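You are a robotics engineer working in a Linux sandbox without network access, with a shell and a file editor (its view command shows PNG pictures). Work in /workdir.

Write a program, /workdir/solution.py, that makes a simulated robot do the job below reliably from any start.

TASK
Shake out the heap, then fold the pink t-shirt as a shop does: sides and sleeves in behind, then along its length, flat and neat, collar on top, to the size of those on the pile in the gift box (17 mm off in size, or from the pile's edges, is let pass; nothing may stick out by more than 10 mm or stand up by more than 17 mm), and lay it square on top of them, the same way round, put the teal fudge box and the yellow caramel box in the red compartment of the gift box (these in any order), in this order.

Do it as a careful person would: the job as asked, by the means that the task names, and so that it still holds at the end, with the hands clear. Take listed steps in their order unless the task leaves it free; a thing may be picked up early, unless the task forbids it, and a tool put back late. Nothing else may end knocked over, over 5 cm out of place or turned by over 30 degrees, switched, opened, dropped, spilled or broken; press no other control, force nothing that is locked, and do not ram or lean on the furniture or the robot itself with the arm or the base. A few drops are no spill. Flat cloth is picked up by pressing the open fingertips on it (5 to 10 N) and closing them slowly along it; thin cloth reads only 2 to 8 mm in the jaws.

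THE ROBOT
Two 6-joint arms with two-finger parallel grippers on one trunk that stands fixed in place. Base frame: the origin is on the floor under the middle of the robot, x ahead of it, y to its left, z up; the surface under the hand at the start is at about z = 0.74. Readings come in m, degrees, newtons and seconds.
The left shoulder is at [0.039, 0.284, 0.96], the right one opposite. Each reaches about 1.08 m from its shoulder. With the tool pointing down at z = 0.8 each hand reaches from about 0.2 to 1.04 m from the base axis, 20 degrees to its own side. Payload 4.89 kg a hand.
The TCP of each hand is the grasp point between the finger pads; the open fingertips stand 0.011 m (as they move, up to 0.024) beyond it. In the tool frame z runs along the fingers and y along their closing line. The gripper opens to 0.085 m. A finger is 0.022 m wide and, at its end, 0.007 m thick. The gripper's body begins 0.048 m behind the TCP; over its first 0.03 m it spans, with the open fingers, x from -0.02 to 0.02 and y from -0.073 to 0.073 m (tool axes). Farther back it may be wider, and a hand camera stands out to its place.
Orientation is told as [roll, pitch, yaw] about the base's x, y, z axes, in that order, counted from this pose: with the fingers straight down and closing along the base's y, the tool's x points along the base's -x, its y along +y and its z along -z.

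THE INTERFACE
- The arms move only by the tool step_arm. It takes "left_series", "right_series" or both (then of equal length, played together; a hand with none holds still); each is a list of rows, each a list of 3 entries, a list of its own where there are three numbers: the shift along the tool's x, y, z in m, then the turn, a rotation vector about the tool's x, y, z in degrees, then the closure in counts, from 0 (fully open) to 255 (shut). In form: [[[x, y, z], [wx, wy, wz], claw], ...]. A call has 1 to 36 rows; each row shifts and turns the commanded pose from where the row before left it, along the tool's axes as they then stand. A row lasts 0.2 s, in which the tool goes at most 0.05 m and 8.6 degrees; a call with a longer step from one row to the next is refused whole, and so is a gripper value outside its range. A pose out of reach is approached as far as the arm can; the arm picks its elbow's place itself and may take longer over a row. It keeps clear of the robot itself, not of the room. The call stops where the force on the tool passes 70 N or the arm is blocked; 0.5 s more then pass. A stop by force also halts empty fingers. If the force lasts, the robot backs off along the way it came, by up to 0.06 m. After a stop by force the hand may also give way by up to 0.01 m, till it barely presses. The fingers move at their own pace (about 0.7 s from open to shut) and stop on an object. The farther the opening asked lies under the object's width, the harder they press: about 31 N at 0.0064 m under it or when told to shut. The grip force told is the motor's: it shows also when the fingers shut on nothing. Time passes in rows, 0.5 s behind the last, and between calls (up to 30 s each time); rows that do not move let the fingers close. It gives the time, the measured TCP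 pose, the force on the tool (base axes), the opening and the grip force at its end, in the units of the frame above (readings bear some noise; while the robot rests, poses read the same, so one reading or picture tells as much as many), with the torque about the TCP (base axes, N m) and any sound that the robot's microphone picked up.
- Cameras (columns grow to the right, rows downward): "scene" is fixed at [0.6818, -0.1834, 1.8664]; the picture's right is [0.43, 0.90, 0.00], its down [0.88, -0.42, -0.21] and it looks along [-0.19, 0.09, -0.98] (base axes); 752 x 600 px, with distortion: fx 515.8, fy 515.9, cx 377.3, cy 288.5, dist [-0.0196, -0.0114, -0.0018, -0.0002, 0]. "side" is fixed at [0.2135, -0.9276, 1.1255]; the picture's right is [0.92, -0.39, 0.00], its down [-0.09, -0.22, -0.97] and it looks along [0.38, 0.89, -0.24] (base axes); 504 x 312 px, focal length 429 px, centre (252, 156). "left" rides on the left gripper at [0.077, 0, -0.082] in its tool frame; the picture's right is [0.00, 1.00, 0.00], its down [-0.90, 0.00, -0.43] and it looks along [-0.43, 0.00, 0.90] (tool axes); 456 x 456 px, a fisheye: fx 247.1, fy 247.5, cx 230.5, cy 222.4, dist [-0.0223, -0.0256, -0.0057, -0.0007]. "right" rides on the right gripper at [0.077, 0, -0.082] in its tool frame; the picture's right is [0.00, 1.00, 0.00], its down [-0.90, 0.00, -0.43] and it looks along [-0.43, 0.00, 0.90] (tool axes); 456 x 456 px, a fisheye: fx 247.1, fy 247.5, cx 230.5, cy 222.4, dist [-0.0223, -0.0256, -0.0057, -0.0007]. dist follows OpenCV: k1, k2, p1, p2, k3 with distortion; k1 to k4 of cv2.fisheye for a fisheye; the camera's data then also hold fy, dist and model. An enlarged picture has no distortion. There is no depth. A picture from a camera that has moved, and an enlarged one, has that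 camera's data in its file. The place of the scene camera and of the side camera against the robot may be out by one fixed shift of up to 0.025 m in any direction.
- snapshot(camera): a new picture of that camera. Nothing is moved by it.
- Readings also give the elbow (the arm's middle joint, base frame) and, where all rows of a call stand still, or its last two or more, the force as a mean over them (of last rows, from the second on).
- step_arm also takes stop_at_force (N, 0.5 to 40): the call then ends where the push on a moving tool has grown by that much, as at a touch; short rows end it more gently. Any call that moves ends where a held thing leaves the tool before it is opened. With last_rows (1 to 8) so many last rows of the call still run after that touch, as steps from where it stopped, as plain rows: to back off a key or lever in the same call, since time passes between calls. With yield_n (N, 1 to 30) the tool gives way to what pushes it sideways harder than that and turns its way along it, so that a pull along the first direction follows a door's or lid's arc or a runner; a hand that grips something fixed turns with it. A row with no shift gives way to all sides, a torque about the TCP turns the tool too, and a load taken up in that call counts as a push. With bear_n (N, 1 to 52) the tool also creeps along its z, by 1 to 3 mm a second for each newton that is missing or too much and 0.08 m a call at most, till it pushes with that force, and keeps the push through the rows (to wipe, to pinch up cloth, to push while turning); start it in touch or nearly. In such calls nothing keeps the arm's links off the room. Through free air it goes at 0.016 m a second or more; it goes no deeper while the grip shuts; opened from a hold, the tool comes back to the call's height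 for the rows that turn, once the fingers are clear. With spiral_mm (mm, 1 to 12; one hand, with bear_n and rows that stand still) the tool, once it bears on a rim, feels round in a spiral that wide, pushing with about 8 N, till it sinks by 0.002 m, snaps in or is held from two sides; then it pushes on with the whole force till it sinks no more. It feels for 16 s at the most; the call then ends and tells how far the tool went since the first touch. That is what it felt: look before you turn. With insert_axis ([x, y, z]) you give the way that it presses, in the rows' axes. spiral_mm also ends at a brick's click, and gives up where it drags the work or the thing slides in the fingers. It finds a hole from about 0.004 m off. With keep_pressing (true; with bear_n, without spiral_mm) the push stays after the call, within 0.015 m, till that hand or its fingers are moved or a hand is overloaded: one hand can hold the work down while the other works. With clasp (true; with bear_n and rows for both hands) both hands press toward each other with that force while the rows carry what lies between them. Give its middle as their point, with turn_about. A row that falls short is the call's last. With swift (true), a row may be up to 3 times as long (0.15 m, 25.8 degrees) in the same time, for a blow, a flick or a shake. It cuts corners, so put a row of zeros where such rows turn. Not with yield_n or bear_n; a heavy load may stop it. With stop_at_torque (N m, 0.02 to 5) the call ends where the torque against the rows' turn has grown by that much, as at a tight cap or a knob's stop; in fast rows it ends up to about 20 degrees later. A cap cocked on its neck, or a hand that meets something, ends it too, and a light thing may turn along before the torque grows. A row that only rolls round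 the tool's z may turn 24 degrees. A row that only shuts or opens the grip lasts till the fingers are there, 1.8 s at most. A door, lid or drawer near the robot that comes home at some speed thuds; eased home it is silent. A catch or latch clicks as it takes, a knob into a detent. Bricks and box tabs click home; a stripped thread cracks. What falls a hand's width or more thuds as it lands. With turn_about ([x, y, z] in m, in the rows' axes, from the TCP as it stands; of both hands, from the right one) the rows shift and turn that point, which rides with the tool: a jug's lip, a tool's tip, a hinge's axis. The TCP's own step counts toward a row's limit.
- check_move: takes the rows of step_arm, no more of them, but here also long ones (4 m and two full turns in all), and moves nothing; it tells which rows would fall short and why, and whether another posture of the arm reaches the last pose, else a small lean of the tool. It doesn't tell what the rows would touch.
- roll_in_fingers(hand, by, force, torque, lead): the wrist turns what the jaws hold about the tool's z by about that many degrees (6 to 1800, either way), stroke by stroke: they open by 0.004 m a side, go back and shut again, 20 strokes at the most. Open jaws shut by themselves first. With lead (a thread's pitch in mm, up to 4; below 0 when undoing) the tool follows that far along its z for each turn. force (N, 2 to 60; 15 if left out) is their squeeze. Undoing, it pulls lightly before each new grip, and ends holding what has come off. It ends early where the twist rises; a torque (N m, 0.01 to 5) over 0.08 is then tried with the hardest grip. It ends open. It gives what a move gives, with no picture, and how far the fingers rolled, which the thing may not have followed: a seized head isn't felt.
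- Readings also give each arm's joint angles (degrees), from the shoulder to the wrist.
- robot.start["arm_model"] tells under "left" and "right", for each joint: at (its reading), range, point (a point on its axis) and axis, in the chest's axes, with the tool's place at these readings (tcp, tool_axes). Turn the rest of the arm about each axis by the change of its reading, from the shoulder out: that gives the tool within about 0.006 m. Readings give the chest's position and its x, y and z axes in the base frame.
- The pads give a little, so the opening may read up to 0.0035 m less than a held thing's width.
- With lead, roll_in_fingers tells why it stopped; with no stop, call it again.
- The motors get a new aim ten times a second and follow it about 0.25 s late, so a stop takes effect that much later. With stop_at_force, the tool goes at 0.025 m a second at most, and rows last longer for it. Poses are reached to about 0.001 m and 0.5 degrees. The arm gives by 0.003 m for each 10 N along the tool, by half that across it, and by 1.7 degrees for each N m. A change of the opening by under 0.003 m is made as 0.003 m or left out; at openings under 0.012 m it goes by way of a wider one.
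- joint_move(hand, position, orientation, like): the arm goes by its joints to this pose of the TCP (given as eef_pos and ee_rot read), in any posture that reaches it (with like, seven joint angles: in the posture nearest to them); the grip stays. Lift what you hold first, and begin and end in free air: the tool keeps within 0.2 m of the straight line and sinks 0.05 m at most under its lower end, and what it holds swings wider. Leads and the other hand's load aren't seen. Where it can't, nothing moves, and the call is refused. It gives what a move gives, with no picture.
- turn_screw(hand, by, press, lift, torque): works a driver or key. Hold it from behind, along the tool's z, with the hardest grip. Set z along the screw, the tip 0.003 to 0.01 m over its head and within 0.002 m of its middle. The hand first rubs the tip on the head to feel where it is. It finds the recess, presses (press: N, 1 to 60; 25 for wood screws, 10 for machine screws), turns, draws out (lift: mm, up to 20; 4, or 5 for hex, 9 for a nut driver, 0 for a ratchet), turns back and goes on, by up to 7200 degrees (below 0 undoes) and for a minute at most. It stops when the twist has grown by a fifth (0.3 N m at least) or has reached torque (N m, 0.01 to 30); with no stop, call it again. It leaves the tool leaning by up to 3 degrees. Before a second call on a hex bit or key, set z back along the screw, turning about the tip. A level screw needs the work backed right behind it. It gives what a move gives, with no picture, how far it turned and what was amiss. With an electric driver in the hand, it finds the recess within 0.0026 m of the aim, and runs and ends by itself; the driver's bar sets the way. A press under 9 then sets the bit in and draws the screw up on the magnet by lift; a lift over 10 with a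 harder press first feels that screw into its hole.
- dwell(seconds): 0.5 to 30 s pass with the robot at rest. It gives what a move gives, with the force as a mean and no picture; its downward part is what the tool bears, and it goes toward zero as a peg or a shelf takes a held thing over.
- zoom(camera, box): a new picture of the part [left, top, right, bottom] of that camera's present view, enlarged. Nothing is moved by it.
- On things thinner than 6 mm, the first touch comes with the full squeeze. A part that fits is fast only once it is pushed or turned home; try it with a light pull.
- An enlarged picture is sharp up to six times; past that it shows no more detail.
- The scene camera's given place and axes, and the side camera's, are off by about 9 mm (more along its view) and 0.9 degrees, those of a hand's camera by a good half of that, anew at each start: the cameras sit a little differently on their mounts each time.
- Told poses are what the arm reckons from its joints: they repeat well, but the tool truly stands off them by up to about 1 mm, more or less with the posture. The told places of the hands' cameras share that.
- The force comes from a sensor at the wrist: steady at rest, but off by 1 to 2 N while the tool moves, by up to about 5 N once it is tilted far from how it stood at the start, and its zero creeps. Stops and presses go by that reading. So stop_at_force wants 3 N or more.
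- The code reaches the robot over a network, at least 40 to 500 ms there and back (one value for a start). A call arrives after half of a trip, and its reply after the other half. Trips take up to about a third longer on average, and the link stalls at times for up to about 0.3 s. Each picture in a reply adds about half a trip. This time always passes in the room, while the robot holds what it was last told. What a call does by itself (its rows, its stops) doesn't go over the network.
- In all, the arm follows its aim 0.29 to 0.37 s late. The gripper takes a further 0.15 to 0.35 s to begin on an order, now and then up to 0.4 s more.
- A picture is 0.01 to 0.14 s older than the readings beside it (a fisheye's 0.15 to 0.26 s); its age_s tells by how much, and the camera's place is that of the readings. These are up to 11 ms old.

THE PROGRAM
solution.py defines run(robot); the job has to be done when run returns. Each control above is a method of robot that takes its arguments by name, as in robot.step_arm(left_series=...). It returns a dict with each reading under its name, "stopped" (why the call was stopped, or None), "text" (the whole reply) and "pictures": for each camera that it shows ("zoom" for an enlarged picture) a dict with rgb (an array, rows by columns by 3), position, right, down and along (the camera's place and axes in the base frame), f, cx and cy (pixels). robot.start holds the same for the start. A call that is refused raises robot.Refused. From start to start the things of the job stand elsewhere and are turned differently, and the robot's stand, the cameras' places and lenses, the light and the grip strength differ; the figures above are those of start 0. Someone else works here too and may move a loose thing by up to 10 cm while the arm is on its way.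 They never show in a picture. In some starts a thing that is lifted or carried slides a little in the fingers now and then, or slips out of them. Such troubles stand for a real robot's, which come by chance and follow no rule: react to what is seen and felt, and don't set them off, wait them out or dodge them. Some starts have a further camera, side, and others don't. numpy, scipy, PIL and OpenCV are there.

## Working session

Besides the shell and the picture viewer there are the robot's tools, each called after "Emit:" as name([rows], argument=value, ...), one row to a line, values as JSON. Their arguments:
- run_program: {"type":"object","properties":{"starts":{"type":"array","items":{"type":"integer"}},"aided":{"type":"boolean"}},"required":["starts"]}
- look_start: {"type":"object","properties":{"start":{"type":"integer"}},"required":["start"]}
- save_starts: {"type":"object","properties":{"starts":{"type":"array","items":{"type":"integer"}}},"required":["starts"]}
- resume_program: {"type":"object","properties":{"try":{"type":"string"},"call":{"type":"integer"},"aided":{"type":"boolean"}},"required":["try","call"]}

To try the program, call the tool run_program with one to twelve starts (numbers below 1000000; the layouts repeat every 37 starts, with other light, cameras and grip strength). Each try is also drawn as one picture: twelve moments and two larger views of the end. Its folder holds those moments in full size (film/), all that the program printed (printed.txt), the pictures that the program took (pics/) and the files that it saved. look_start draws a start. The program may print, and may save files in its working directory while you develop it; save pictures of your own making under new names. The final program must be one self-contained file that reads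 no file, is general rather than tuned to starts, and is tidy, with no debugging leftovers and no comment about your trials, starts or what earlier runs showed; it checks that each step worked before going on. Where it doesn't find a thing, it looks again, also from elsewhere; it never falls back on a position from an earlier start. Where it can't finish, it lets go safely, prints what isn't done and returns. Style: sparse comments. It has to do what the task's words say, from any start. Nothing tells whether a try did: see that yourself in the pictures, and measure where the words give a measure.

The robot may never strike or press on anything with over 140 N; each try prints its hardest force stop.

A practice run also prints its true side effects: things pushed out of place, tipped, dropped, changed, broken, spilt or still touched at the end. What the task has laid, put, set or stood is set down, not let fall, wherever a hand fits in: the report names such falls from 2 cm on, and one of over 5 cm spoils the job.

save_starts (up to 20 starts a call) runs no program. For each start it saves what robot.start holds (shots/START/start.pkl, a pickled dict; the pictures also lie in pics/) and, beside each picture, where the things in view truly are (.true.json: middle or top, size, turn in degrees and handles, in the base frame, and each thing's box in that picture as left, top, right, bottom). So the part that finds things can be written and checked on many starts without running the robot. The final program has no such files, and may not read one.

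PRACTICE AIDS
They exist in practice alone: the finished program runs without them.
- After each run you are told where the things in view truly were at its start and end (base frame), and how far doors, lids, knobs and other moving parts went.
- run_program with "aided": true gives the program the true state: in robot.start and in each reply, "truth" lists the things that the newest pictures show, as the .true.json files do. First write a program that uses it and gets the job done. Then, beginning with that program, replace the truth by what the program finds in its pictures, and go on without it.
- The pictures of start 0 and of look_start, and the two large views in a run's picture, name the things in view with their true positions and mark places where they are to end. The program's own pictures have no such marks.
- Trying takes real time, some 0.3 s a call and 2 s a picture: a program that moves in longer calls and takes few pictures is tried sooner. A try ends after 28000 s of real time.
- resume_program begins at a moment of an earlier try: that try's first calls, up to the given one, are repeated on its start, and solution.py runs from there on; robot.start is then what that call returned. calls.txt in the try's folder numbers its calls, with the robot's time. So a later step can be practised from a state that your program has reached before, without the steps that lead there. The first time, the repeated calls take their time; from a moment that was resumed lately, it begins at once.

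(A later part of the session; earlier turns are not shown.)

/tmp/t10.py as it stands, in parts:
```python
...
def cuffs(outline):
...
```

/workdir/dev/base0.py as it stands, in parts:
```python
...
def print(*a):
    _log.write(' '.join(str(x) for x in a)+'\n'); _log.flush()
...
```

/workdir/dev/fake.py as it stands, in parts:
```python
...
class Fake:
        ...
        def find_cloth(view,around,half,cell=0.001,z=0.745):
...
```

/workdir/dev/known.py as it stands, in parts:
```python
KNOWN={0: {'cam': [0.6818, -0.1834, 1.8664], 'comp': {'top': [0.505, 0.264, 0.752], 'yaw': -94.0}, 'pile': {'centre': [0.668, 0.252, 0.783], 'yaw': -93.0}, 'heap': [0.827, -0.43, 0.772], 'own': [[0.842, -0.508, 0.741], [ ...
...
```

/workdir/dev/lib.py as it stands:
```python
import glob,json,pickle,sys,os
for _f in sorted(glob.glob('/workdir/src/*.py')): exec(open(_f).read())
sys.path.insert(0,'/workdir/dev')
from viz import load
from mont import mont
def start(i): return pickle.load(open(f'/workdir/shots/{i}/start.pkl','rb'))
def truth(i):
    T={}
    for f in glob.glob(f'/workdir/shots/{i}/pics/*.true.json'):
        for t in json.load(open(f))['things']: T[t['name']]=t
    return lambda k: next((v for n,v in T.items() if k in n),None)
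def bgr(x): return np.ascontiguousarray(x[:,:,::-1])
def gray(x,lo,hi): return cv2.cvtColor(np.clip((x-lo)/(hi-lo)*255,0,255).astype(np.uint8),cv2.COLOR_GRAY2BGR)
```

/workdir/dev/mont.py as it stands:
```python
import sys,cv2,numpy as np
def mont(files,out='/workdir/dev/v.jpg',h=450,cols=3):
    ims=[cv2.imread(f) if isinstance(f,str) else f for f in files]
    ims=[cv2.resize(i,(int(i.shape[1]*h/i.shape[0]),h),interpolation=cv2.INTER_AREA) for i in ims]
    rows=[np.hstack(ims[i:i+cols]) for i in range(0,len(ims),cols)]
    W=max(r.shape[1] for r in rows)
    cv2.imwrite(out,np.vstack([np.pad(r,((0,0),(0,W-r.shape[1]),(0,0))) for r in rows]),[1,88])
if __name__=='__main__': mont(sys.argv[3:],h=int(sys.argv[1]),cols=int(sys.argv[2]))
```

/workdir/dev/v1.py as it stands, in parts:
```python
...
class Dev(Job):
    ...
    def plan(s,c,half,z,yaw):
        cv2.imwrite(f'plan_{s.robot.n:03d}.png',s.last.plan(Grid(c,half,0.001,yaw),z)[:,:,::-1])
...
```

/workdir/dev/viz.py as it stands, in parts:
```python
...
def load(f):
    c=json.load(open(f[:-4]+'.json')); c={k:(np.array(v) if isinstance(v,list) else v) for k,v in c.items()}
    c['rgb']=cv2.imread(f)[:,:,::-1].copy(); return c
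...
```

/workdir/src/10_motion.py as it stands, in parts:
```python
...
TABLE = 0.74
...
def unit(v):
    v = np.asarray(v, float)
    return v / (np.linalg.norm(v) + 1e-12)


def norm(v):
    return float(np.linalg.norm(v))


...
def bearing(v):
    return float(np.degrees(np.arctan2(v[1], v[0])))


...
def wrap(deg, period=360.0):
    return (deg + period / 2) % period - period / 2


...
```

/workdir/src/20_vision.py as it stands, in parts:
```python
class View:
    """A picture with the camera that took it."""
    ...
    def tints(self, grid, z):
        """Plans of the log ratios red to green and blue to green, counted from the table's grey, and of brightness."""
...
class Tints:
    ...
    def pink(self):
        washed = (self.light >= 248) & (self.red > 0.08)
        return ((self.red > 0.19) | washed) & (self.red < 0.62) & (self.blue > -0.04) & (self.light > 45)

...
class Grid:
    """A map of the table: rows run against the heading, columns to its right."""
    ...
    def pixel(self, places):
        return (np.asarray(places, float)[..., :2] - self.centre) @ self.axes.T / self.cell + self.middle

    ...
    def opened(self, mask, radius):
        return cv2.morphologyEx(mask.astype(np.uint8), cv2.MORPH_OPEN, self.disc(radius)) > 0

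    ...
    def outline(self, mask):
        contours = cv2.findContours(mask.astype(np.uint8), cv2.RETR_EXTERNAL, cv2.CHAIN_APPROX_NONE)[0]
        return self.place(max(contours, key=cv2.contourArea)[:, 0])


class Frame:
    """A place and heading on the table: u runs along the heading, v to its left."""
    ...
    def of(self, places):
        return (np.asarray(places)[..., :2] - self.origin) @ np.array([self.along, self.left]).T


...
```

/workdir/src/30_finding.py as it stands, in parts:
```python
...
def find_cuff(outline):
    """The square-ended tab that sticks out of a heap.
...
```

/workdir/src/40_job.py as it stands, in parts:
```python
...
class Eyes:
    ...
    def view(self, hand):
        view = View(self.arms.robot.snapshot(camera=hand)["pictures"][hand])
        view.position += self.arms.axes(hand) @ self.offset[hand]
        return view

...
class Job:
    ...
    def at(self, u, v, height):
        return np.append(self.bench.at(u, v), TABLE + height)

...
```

View /workdir/runs/014_start9/film.png

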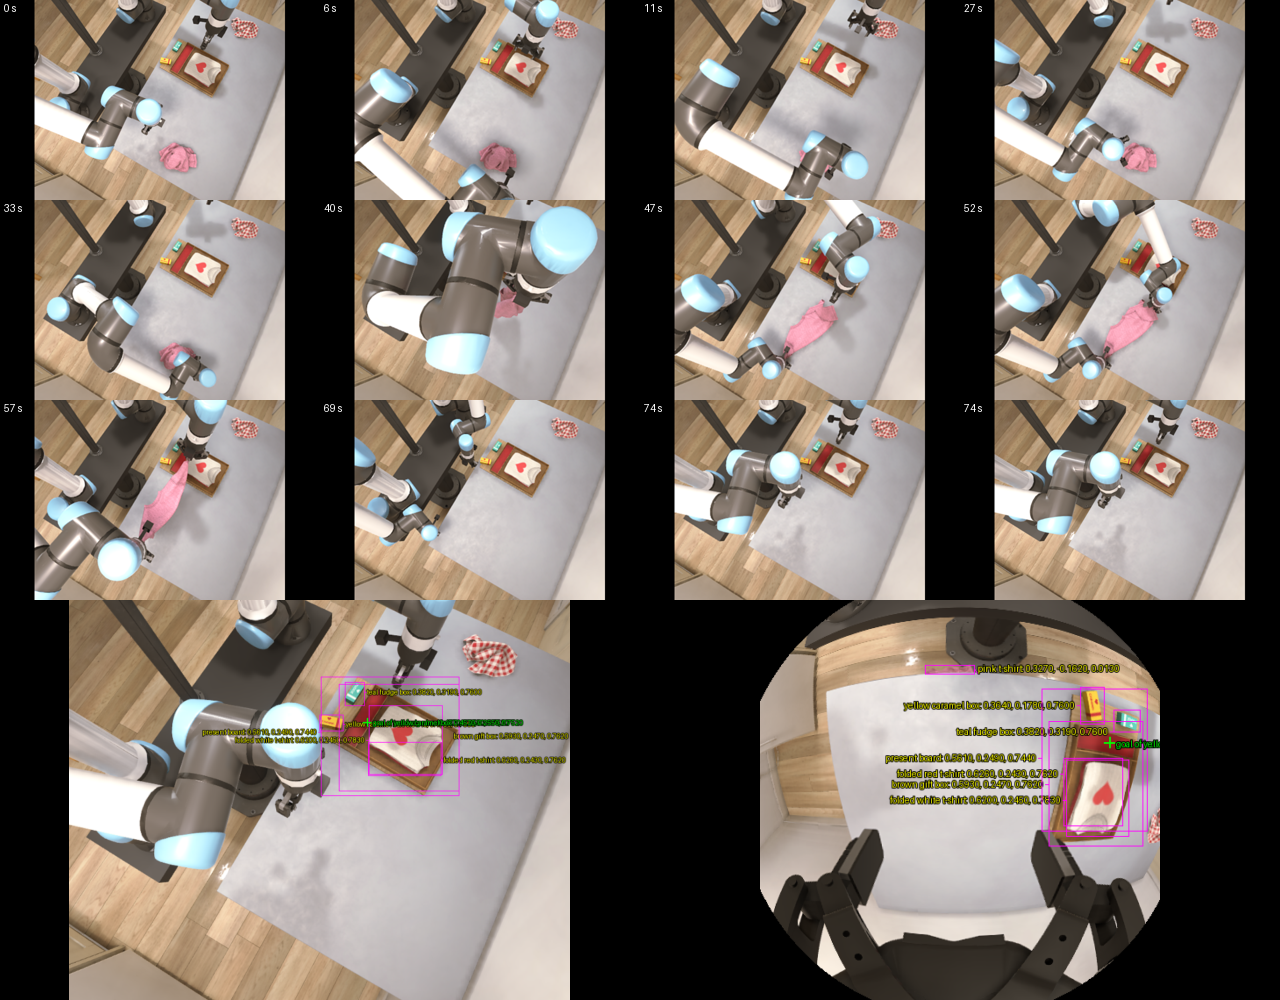

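```bash
cd /workdir && for i in 1 5 19; do echo == $i; grep -E "SEEN|SHIRT|PILE|>|^    T" runs/014_start$i/log.txt | cut -c1-200 | awk '!/^    T/ || NR%3==0' | tail -14; done; python3 dev/mont.py 400 5 runs/014_start{1,5,19}/plan_*.png; ls runs/014_start{1,5,19}/plan_*
```

```text
== 1
PILE {'origin': array([0.56182152, 0.28024623]), 'yaw': np.float64(3.0304768085479736), 'length': np.float64(0.2239378711798844), 'width': np.float64(0.18580949585136575), 'along': array([0.99860155, 
    T [[0.715, -0.414, 0.741], [0.725, -0.341, 0.741], [0.833, -0.307, 0.741], [0.64, -0.373, 0.741]] [0.766, -0.257, 0.745] 0.21 0.833
    T [[0.594, -0.347, 0.745], [0.502, -0.194, 0.76], [0.491, -0.205, 0.741], [0.631, -0.34, 0.756]] [0.588, -0.288, 0.767] 0.24 0.8
    T [[0.594, -0.347, 0.745], [0.506, -0.189, 0.745], [0.491, -0.207, 0.741], [0.631, -0.34, 0.756]] [0.588, -0.287, 0.764] 0.24 0.798
     > stopped in row 1 (right hand): the force on the tool changed by as much as was asked; the commanded pose now lies on the row's line, as far along as the tool got
    T [[0.389, -0.238, 0.758], [0.273, 0.039, 0.745], [0.517, -0.113, 0.742], [0.452, -0.36, 0.77]] [0.497, -0.329, 0.742] 0.52 0.776
    T [[0.389, -0.25, 0.748], [0.252, -0.166, 0.606], [0.462, -0.105, 0.742], [0.456, -0.363, 0.768]] [0.5, -0.329, 0.742] 0.45 0.78
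SEEN [-0.028 -0.307] [0.262 0.041]
    T [[0.388, -0.25, 0.749], [0.252, -0.165, 0.606], [0.449, -0.106, 0.74], [0.458, -0.376, 0.763]] [0.502, -0.327, 0.742] 0.46 0.787
    T [[0.706, -0.12, 0.754], [0.454, 0.0, 0.748], [0.788, 0.036, 0.741], [0.804, -0.232, 0.76]] [0.833, -0.182, 0.742] 0.59 0.784
SEEN [ 0.194 -0.181] [0.593 0.182]
SHIRT {'origin': array([ 0.83851385, -0.14220006]), 'yaw': np.float64(2.7422755752321346), 'length': np.float64(0.3820292697983381), 'width': np.float64(0.2895141100985623), 'along': array([0.99885485
<run_path>.Setback: the arms can't both get at the shirt
== 5
    T [[0.622, -0.065, 0.742], [0.574, -0.135, 0.771], [0.548, -0.47, 0.768], [0.542, -0.012, 0.742]] [0.632, -0.244, 0.75] 0.31 0.782
     > stopped in row 2 (right hand): the force on the tool changed by as much as was asked; the commanded pose now lies on the row's line, as far along as the tool got
    T [[0.524, -0.021, 0.889], [0.515, -0.317, 0.896], [0.519, -0.41, 1.189], [0.521, 0.101, 1.184]] [0.586, -0.16, 1.162] 0.22 1.203
    T [[0.546, -0.019, 0.752], [0.554, -0.335, 0.749], [0.271, -0.408, 0.749], [0.248, 0.057, 0.727]] [0.347, -0.177, 0.75] 0.71 0.77
SEEN [-0.034 -0.274] [0.28  0.199]
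    T [[0.547, -0.013, 0.742], [0.554, -0.338, 0.745], [0.273, -0.409, 0.749], [0.248, 0.057, 0.726]] [0.347, -0.177, 0.75] 0.71 0.77
    T [[0.787, 0.018, 0.748], [0.787, -0.3, 0.751], [0.494, -0.365, 0.753], [0.495, 0.102, 0.747]] [0.595, -0.136, 0.747] 0.71 0.768
SEEN [ 0.206 -0.229] [0.521 0.254]
    T [[0.796, 0.017, 0.744], [0.789, -0.3, 0.747], [0.494, -0.365, 0.753], [0.495, 0.102, 0.747]] [0.595, -0.136, 0.747] 0.73 0.768
    T [[1.036, 0.021, 0.743], [1.031, -0.304, 0.745], [0.757, -0.371, 0.753], [0.753, 0.1, 0.749]] [0.851, -0.139, 0.747] 0.69 0.768
SEEN [ 0.472 -0.236] [0.693 0.251]
    T [[1.061, 0.014, 0.742], [1.043, -0.307, 0.745], [0.79, -0.377, 0.753], [0.775, 0.098, 0.749]] [0.873, -0.141, 0.747] 0.69 0.768
    shirt,o=J.smooth(end); LOG('SHIRT',shirt.__dict__)
<run_path>.Setback: the fingers closed on nothing
== 19
     > stopped in row 12 (left hand): the arm was blocked (forearm on something outside); the commanded pose is now the measured one
    T [[1.099, -0.245, 0.775], [1.086, -0.244, 0.765], [1.073, 0.093, 0.771], [1.1, 0.085, 0.775]] [0.892, 0.116, 0.742] 0.51 0.807
     > the left forearm leant on something, up to 16 N
     > left hand out of reach, approached as far as the arm can: row 1 (row 1: joint 3 at its end (1 is at the shoulder); short by 0.013 m and 6.0 degrees)
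     > the left forearm leant on something, up to 41 N
     > hardest press of base, trunk or arm so far: 33 N
     > stopped in row 2 (right hand): the force on the tool passed its limit at 70 N (the readings are from after the stop); the commanded pose is now the measured one
     > left hand out of reach, approached as far as the arm can: row 1 (row 1: joint 3 at its end (1 is at the shoulder); short by 0.022 m and 6.0 degrees)
     > the left forearm leant on something, up to 30 N
     > hardest press of base, trunk or arm so far: 33 N
     > stopped in row 2 (left hand): the arm was blocked (hand on something outside); the commanded pose is now the measured one
    T [[1.08, -0.252, 0.764], [1.091, -0.244, 0.749], [1.071, 0.094, 0.766], [1.099, 0.081, 0.783]] [0.892, 0.116, 0.742] 0.52 0.796
    shirt,o=J.smooth(end); LOG('SHIRT',shirt.__dict__)
    q=s.bench.of(o); LOG('SEEN',q.min(0).round(3),q.max(0).round(3)); return o
runs/014_start1/plan_035.png
runs/014_start1/plan_044.png
runs/014_start19/plan_035.png
runs/014_start19/plan_044.png
runs/014_start19/plan_053.png
runs/014_start5/plan_035.png
runs/014_start5/plan_044.png
runs/014_start5/plan_053.png
```

View /workdir/dev/v.jpg

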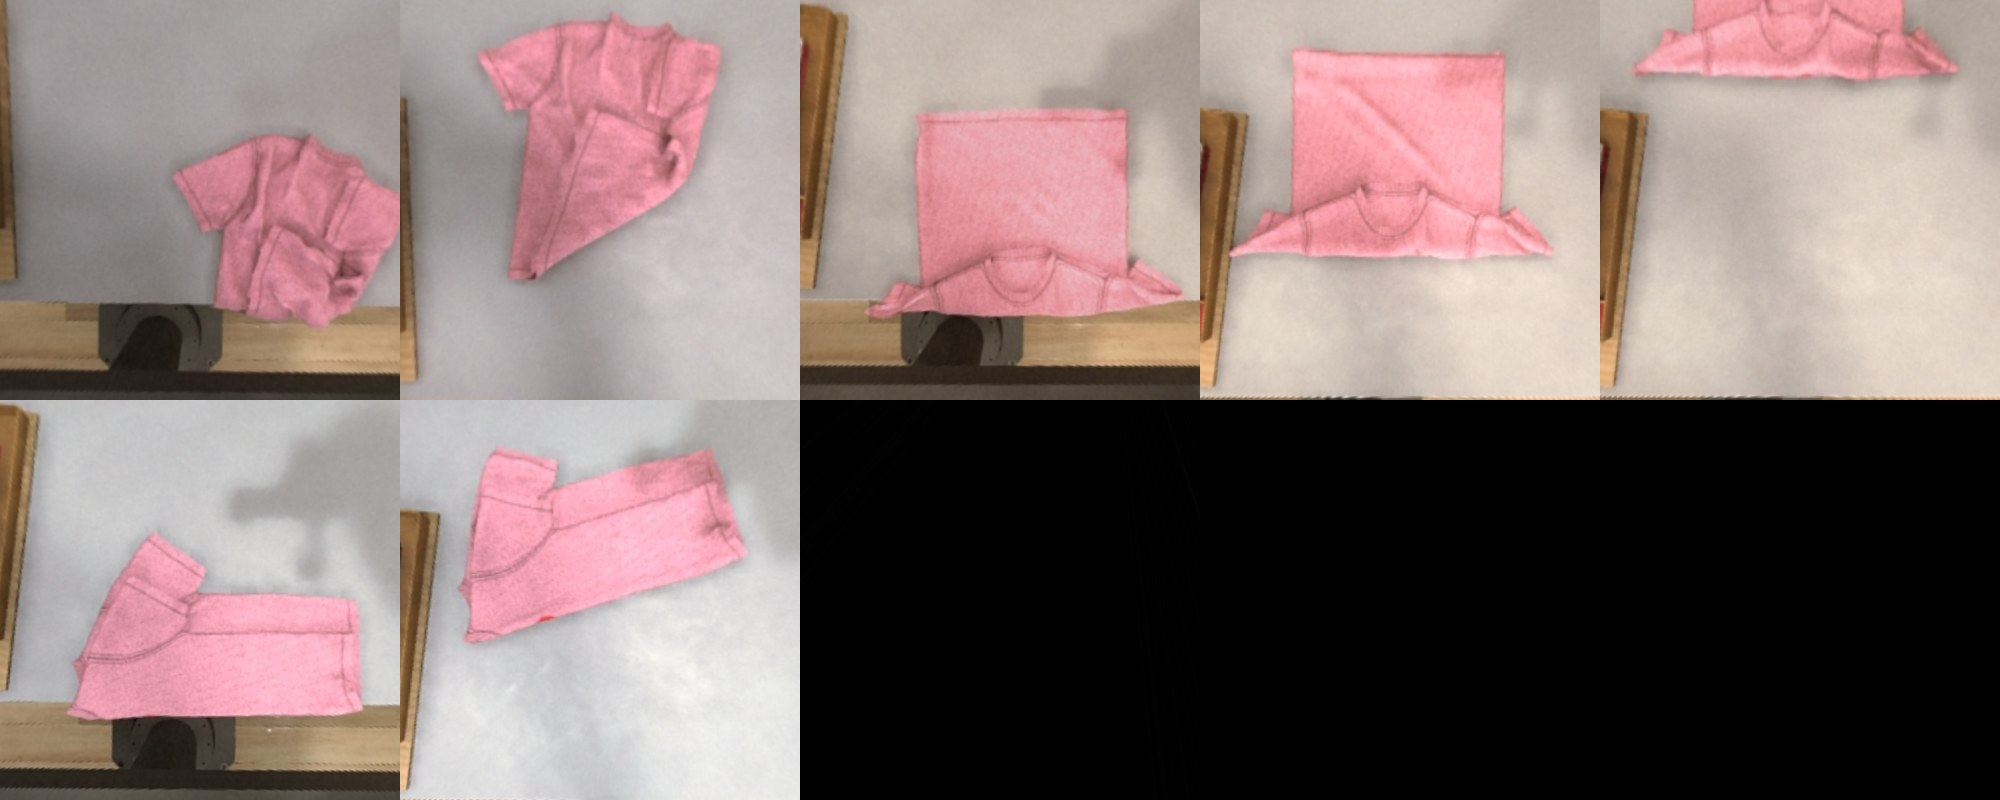

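```bash
cd /workdir && cat >> dev/lib.py <<'E'
def views(run):
    out={}
    for k,d in pickle.load(open(f'/workdir/runs/{run}/views.pkl','rb')).items():
        v=View.__new__(View); v.__dict__.update(d); out[k]=v
    return out
def px(g,p): return tuple(int(round(x)) for x in g.pixel(p))
exec(open('/workdir/dev/known.py').read())
f3=lambda x: np.round(np.array(x)*1000).astype(int).tolist()
E
cat > /tmp/t13.py <<'E'
exec(open('/workdir/dev/lib.py').read())
ims=[]
for i in (1,19,9,7):
    V=views(f'014_start{i}'); K=KNOWN[i]; ks=list(V)
    cA,cB=np.array(K['own'][2][:2]),np.array(K['own'][3][:2]); ab=bearing(cA-cB); F=Frame(cA,ab-158.3+180)
    g=Grid(K['heap'],0.17,0.001,F.yaw)
    for k in [ks[1],ks[3],ks[5],ks[7],ks[8]]:
        v=V[k]; im=bgr(v.plan(g,0.742)); o=find_cloth(v,K['heap'],0.25,z=0.742)
        if o is not None:
            for p in o[::3]: cv2.circle(im,px(g,p),0,(0,255,0),1)
            m,tab=find_cuff(o)
            if tab: cv2.line(im,px(g,tab.origin),px(g,tab.at(0.02)),(255,0,0),2); cv2.putText(im,f'{i}/{k} {m*1000:.1f}',(5,20),0,0.6,(0,0,0),1)
        cv2.circle(im,px(g,v.position),4,(0,0,255),1)
        ims.append(im)
mont(ims,h=340,cols=5)
E
python3 /tmp/t13.py
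```

```text
(no output)
```

View /workdir/dev/v.jpg

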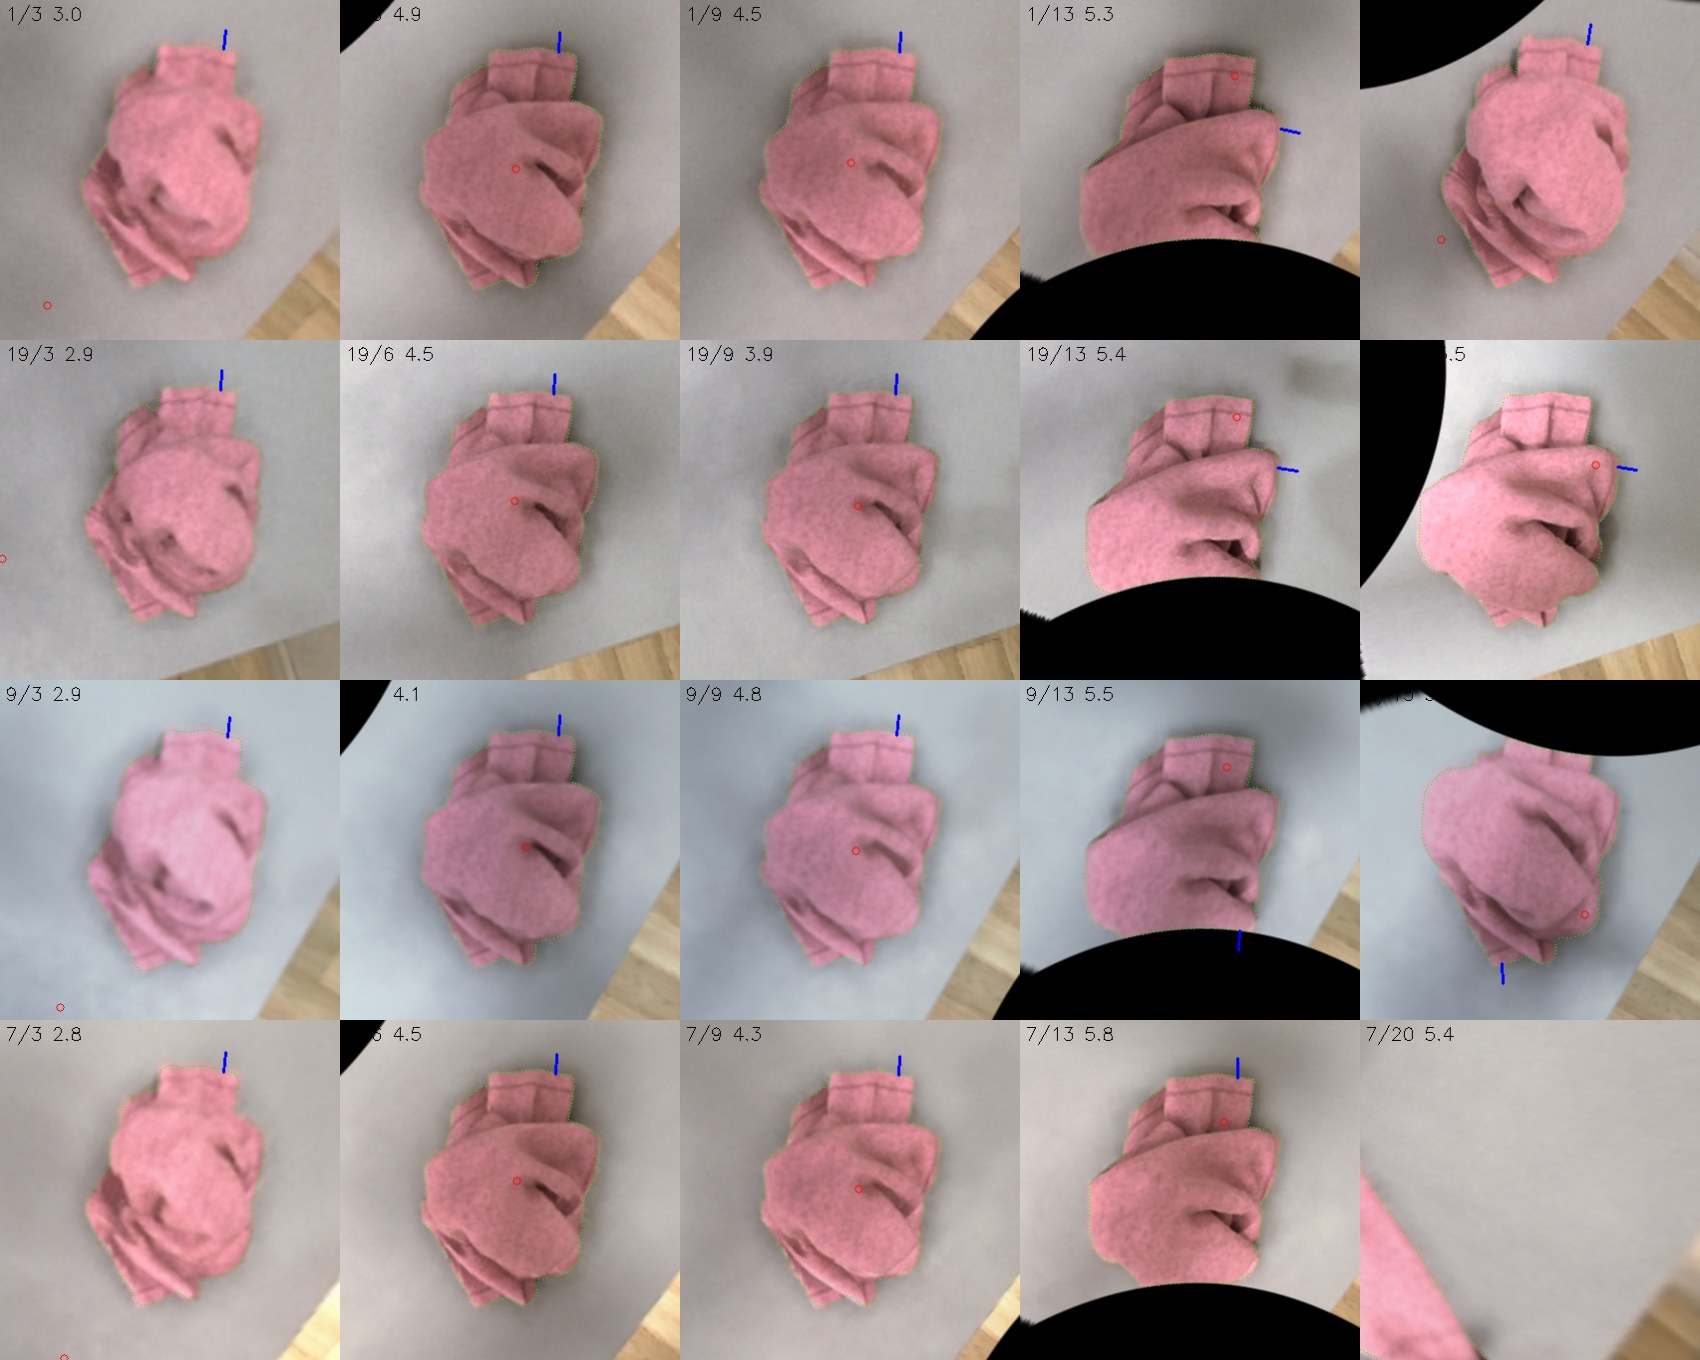

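```bash
cd /workdir && cat > /tmp/t14.py <<'E'
exec(open('/workdir/dev/lib.py').read())
def cands(view,around):
    grid=Grid(around,0.22,0.001); tints=view.tints(grid,TABLE+0.002)
    blobs = grid.blobs(grid.opened(tints.pink(), 0.004), 0.008); outline=grid.outline(blobs[0])
    shade=np.log(cv2.GaussianBlur(view.plan(grid,TABLE+0.002).astype(np.float32).sum(-1),(0,0),0.8)+10)
    tree, inside = cKDTree(outline), outline.mean(0); out=[]
    width=0.078
    end = [(0.0, v) for v in np.linspace(-0.4, 0.4, 11) * width]
    sides = [(-u, side * width / 2) for side in (1, -1) for u in (0.008, 0.014, 0.02, 0.028, 0.036)]
    uu,vv=np.meshgrid(np.arange(-0.02,-0.0025,0.001),np.linspace(-0.03,0.03,31),indexing='ij')
    for first in outline[::3]:
        for second in outline[np.abs(np.linalg.norm(outline - first, axis=1) - 0.06) < 0.0007]:
            tab = Frame((first + second) / 2, bearing(second - first) - 90)
            if tab.along @ unit(tab.origin - inside) > 0.6:
                off = tree.query(tab.origin + np.array(end + sides) @ np.array([tab.along, tab.left]))[0]
                at=grid.pixel(tab.at(uu[...,None],vv[...,None])).astype(np.float32)
                p=cv2.remap(shade,at[...,0],at[...,1],cv2.INTER_LINEAR)
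                p=ndimage.uniform_filter1d(p,5,axis=1)
                groove=(np.minimum(p[:-8],p[8:])-p[4:-4]).max(0)
                out.append((tab,np.r_[off*1000,np.percentile(groove,[20,50])*100]))
    return out
res=[]
def add(i,k,v):
    K=KNOWN[i]; cA,cB=np.array(K['own'][2][:2]),np.array(K['own'][3][:2]); ab=bearing(cA-cB); F=Frame(cA,ab-158.3+180)
    c=cands(v,K['heap']); good=np.array([norm(F.of(t.origin)-[0.018,0.021])<0.025 and abs(wrap(t.yaw-F.yaw))<20 for t,d in c])
    res.append((i,k,good,np.array([d for t,d in c]),np.array([[*F.of(t.origin),wrap(t.yaw-F.yaw)] for t,d in c])))
for i in range(20):
    V=pickle.load(open(f'/workdir/views/{i}.pkl','rb'))
    for k in ('wide_right','a_right','b_right','c_right'): add(i,k,View(V[k]))
for i in (1,5,7,9,18,19):
    V=views(f'014_start{i}'); ks=list(V)
    for n,k in (('raw',ks[3]),('raw',ks[5]),('near',ks[7])): add(i,n,V[k])
pickle.dump(res,open('/tmp/cuffs.pkl','wb'))
E
python3 /tmp/t14.py; cat > /tmp/t11.py <<'E'
import pickle,numpy as np
res=pickle.load(open('/tmp/cuffs.pkl','rb'))
rms=lambda x:np.sqrt((x**2).mean(1))
long=lambda d:np.minimum(rms(d[:,11:16]),rms(d[:,16:21]))
S={'geo':lambda d:rms(d[:,:11])+0.5*rms(np.c_[d[:,11:13],d[:,16:18]])+0.5*long(d),
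 'geo2':lambda d:rms(d[:,:11])+0.3*rms(np.c_[d[:,11],d[:,16]])+0.5*long(d),
 'seam':lambda d:-d[:,21],
 'both':lambda d:rms(d[:,:11])+0.5*rms(np.c_[d[:,11:13],d[:,16:18]])+0.5*long(d)-0.6*np.minimum(d[:,21],5),
 'both2':lambda d:rms(d[:,:11])+0.3*rms(np.c_[d[:,11],d[:,16]])+0.5*long(d)-0.5*np.minimum(d[:,21],5),
}
for n,f in S.items():
    print(n)
    for k in ('wide_right','a_right','b_right','c_right','raw','near'):
        R=[x for x in res if x[1]==k]
        r=np.array([(f(d)[g].min() if g.any() else 99,f(d)[~g].min()) for i,kk,g,d,p in R]); P=np.array([p[np.argmin(f(d)+99*~g)] for i,kk,g,d,p in R])*[1000,1000,1]
        print(' ',k,(r[:,0]<r[:,1]).sum(),np.percentile(r[:,0],[0,50,100]).round(1),np.percentile(r[:,1],[0,10,50]).round(1),[R[i][0] for i in range(len(R)) if r[i,0]>=r[i,1]],P.mean(0).round(),P.std(0).round())
E
python3 /tmp/t11.py
```

```text
geo
  wide_right 20 [2.5 3.6 4.9] [5.2 5.3 5.5] [] [17. 20. -4.] [4. 5. 3.]
  a_right 16 [3.4 5.2 6.8] [4.5 5.5 5.9] [1, 3, 9, 13] [21. 23. -4.] [7. 2. 2.]
  b_right 17 [3.5 4.8 7.2] [5.2 5.4 5.8] [3, 13, 17] [20. 22. -4.] [4. 4. 2.]
  c_right 12 [ 4.   5.5 12.9] [4.7 5.4 5.7] [1, 6, 9, 11, 12, 13, 15, 17] [22. 21. -5.] [5. 4. 1.]
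  raw 12 [3.6 5.1 5.5] [5.4 5.5 5.6] [] [18. 23. -3.] [1. 2. 1.]
  near 1 [6.3 6.6 7.2] [4.2 4.8 6. ] [1, 5, 9, 18, 19] [13. 25.  0.] [1. 2. 1.]
geo2
  wide_right 16 [2.3 3.  4. ] [3.1 3.2 3.5] [4, 8, 11, 13] [17. 19. -4.] [4. 5. 3.]
  a_right 6 [2.9 4.2 4.8] [3.3 3.4 3.7] [1, 2, 3, 4, 5, 6, 7, 8, 9, 11, 12, 13, 17, 18] [21. 23. -4.] [7. 2. 2.]
  b_right 8 [2.8 3.8 5.3] [3.  3.1 3.5] [1, 3, 4, 6, 8, 10, 11, 12, 13, 17, 18, 19] [20. 21. -4.] [4. 5. 1.]
  c_right 4 [ 3.3  4.1 10.6] [3.1 3.3 3.5] [1, 2, 3, 4, 6, 7, 8, 9, 11, 12, 13, 14, 15, 17, 18, 19] [22. 21. -5.] [5. 4. 1.]
  raw 1 [3.  4.1 4.3] [3.2 3.2 3.3] [1, 1, 5, 7, 7, 9, 9, 18, 18, 19, 19] [18. 23. -3.] [1. 2. 1.]
  near 1 [4.2 4.7 5. ] [3.2 3.2 3.6] [1, 5, 9, 18, 19] [13. 24.  0.] [1. 2. 1.]
seam
  wide_right 11 [-9.7 -4.2  0.8] [-8.5 -7.1 -4.7] [0, 1, 3, 6, 7, 9, 15, 16, 17] [15. 26.  3.] [5. 7. 5.]
  a_right 19 [-12.9  -9.7  -3.2] [-8.8 -8.1 -4.8] [13] [20. 33. -0.] [6. 9. 5.]
  b_right 18 [-11.4  -7.5  -2.6] [-11.2  -7.   -3.9] [7, 15] [19. 21. -5.] [4. 8. 3.]
  c_right 14 [-11.6  -8.   -0.2] [-14.8  -8.6  -5.5] [1, 2, 8, 9, 15, 17] [22. 28. -3.] [ 5. 11.  5.]
  raw 11 [-11.8 -10.6  -8. ] [-11.7  -9.4  -4.9] [7] [18. 29. -1.] [2. 9. 3.]
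  near 6 [-13.7 -12.2 -11.2] [-13.3 -12.9 -10.5] [] [13. 38.  5.] [1. 8. 3.]
both
  wide_right 19 [-0.3  1.1  5. ] [4.7 5.4 6.2] [15] [17. 20. -4.] [4. 5. 3.]
  a_right 20 [0.4 2.3 3.8] [3.2 3.7 5.2] [] [21. 23. -4.] [7. 3. 2.]
  b_right 20 [0.5 2.1 4.8] [2.8 3.4 4.3] [] [20. 22. -4.] [4. 4. 2.]
  c_right 17 [ 1.   2.6 12.8] [2.5 3.1 4.7] [1, 9, 15] [22. 21. -5.] [5. 4. 1.]
  raw 12 [0.6 2.1 2.5] [3.2 3.7 4.4] [] [18. 23. -3.] [1. 2. 1.]
  near 6 [3.3 3.6 4.2] [3.8 4.8 6.7] [] [13. 25.  0.] [1. 2. 1.]
both2
  wide_right 19 [0.  1.  3.5] [2.6 3.2 3.7] [15] [17. 19. -4.] [4. 5. 3.]
  a_right 18 [0.4 1.7 2.5] [1.4 1.9 3.1] [4, 7] [21. 23. -4.] [7. 2. 2.]
  b_right 14 [0.4 1.4 3.3] [1.  1.6 2.3] [1, 3, 4, 12, 13, 17] [20. 21. -4.] [4. 5. 1.]
  c_right 12 [ 0.8  1.9 10.6] [0.9 1.3 2.6] [1, 2, 3, 4, 6, 7, 9, 15] [22. 21. -5.] [5. 4. 1.]
  raw 11 [0.5 1.6 1.8] [1.3 1.7 2.3] [7] [18. 23. -3.] [1. 2. 1.]
  near 6 [1.7 2.2 2.5] [2.9 3.2 4.4] [] [13. 24.  0.] [1. 2. 1.]
```

```bash
cd /workdir && cat > /tmp/t11.py <<'E'
import pickle,numpy as np,itertools
res=pickle.load(open('/tmp/cuffs.pkl','rb'))
rms=lambda x:np.sqrt((x**2).mean(1))
long=lambda d:np.minimum(rms(d[:,11:16]),rms(d[:,16:21]))
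out=[]
for a,b,c,w,cap,n in itertools.product((0.5,1),(0.3,0.5,0.8),(0.3,0.5,1),(0.3,0.5,0.8),(6,8,10),(1,2)):
    f=lambda d:a*rms(d[:,:11])+b*rms(np.c_[d[:,11:11+n],d[:,16:16+n]])+c*long(d)-w*np.minimum(d[:,21],cap)
    m={}
    for i,k,g,d,p in res:
        if i==15: continue
        s=f(d); m.setdefault(k,[]).append((s[~g].min()-s[g].min())/(a+b+c+w*2))
    out.append((min(min(v) for k,v in m.items() if k!='c_right'),(a,b,c,w,cap,n),{k:round(min(v),2) for k,v in m.items()}))
for o in sorted(out,key=lambda o:-o[0])[:10]: print(str(o).replace('np.float64',''))
E
python3 /tmp/t11.py
```

```text
((0.7215075431446171), (0.5, 0.8, 1, 0.8, 10, 2), {'wide_right': (1.35), 'a_right': (1.18), 'b_right': (0.72), 'c_right': (0.13), 'raw': (1.65), 'near': (1.09)})
((0.6833089667253808), (0.5, 0.8, 1, 0.8, 8, 2), {'wide_right': (1.35), 'a_right': (1.18), 'b_right': (0.72), 'c_right': (0.13), 'raw': (1.43), 'near': (0.68)})
((0.6220402005678949), (0.5, 0.5, 1, 0.8, 8, 2), {'wide_right': (1.31), 'a_right': (1.15), 'b_right': (0.62), 'c_right': (0.08), 'raw': (1.25), 'near': (1.11)})
((0.6220402005678949), (0.5, 0.5, 1, 0.8, 10, 2), {'wide_right': (1.31), 'a_right': (1.15), 'b_right': (0.62), 'c_right': (0.08), 'raw': (1.59), 'near': (1.56)})
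((0.6122357144617208), (0.5, 0.5, 0.5, 0.8, 8, 2), {'wide_right': (1.33), 'a_right': (0.63), 'b_right': (0.61), 'c_right': (-0.19), 'raw': (1.34), 'near': (1.18)})
((0.6122357144617208), (0.5, 0.5, 0.5, 0.8, 10, 2), {'wide_right': (1.33), 'a_right': (0.63), 'b_right': (0.61), 'c_right': (-0.19), 'raw': (1.69), 'near': (1.7)})
((0.5826645229422853), (0.5, 0.5, 0.5, 0.8, 6, 2), {'wide_right': (1.33), 'a_right': (0.79), 'b_right': (0.58), 'c_right': (-0.17), 'raw': (0.83), 'near': (0.67)})
((0.5633146117960994), (0.5, 0.3, 1, 0.8, 8, 2), {'wide_right': (1.04), 'a_right': (1.04), 'b_right': (0.56), 'c_right': (0.04), 'raw': (1.12), 'near': (1.44)})
((0.5633146117960994), (0.5, 0.3, 1, 0.8, 10, 2), {'wide_right': (1.04), 'a_right': (1.04), 'b_right': (0.56), 'c_right': (0.04), 'raw': (1.49), 'near': (1.91)})
((0.5409653785155923), (0.5, 0.5, 1, 0.8, 6, 2), {'wide_right': (1.31), 'a_right': (0.92), 'b_right': (0.54), 'c_right': (0.09), 'raw': (0.81), 'near': (0.67)})
```

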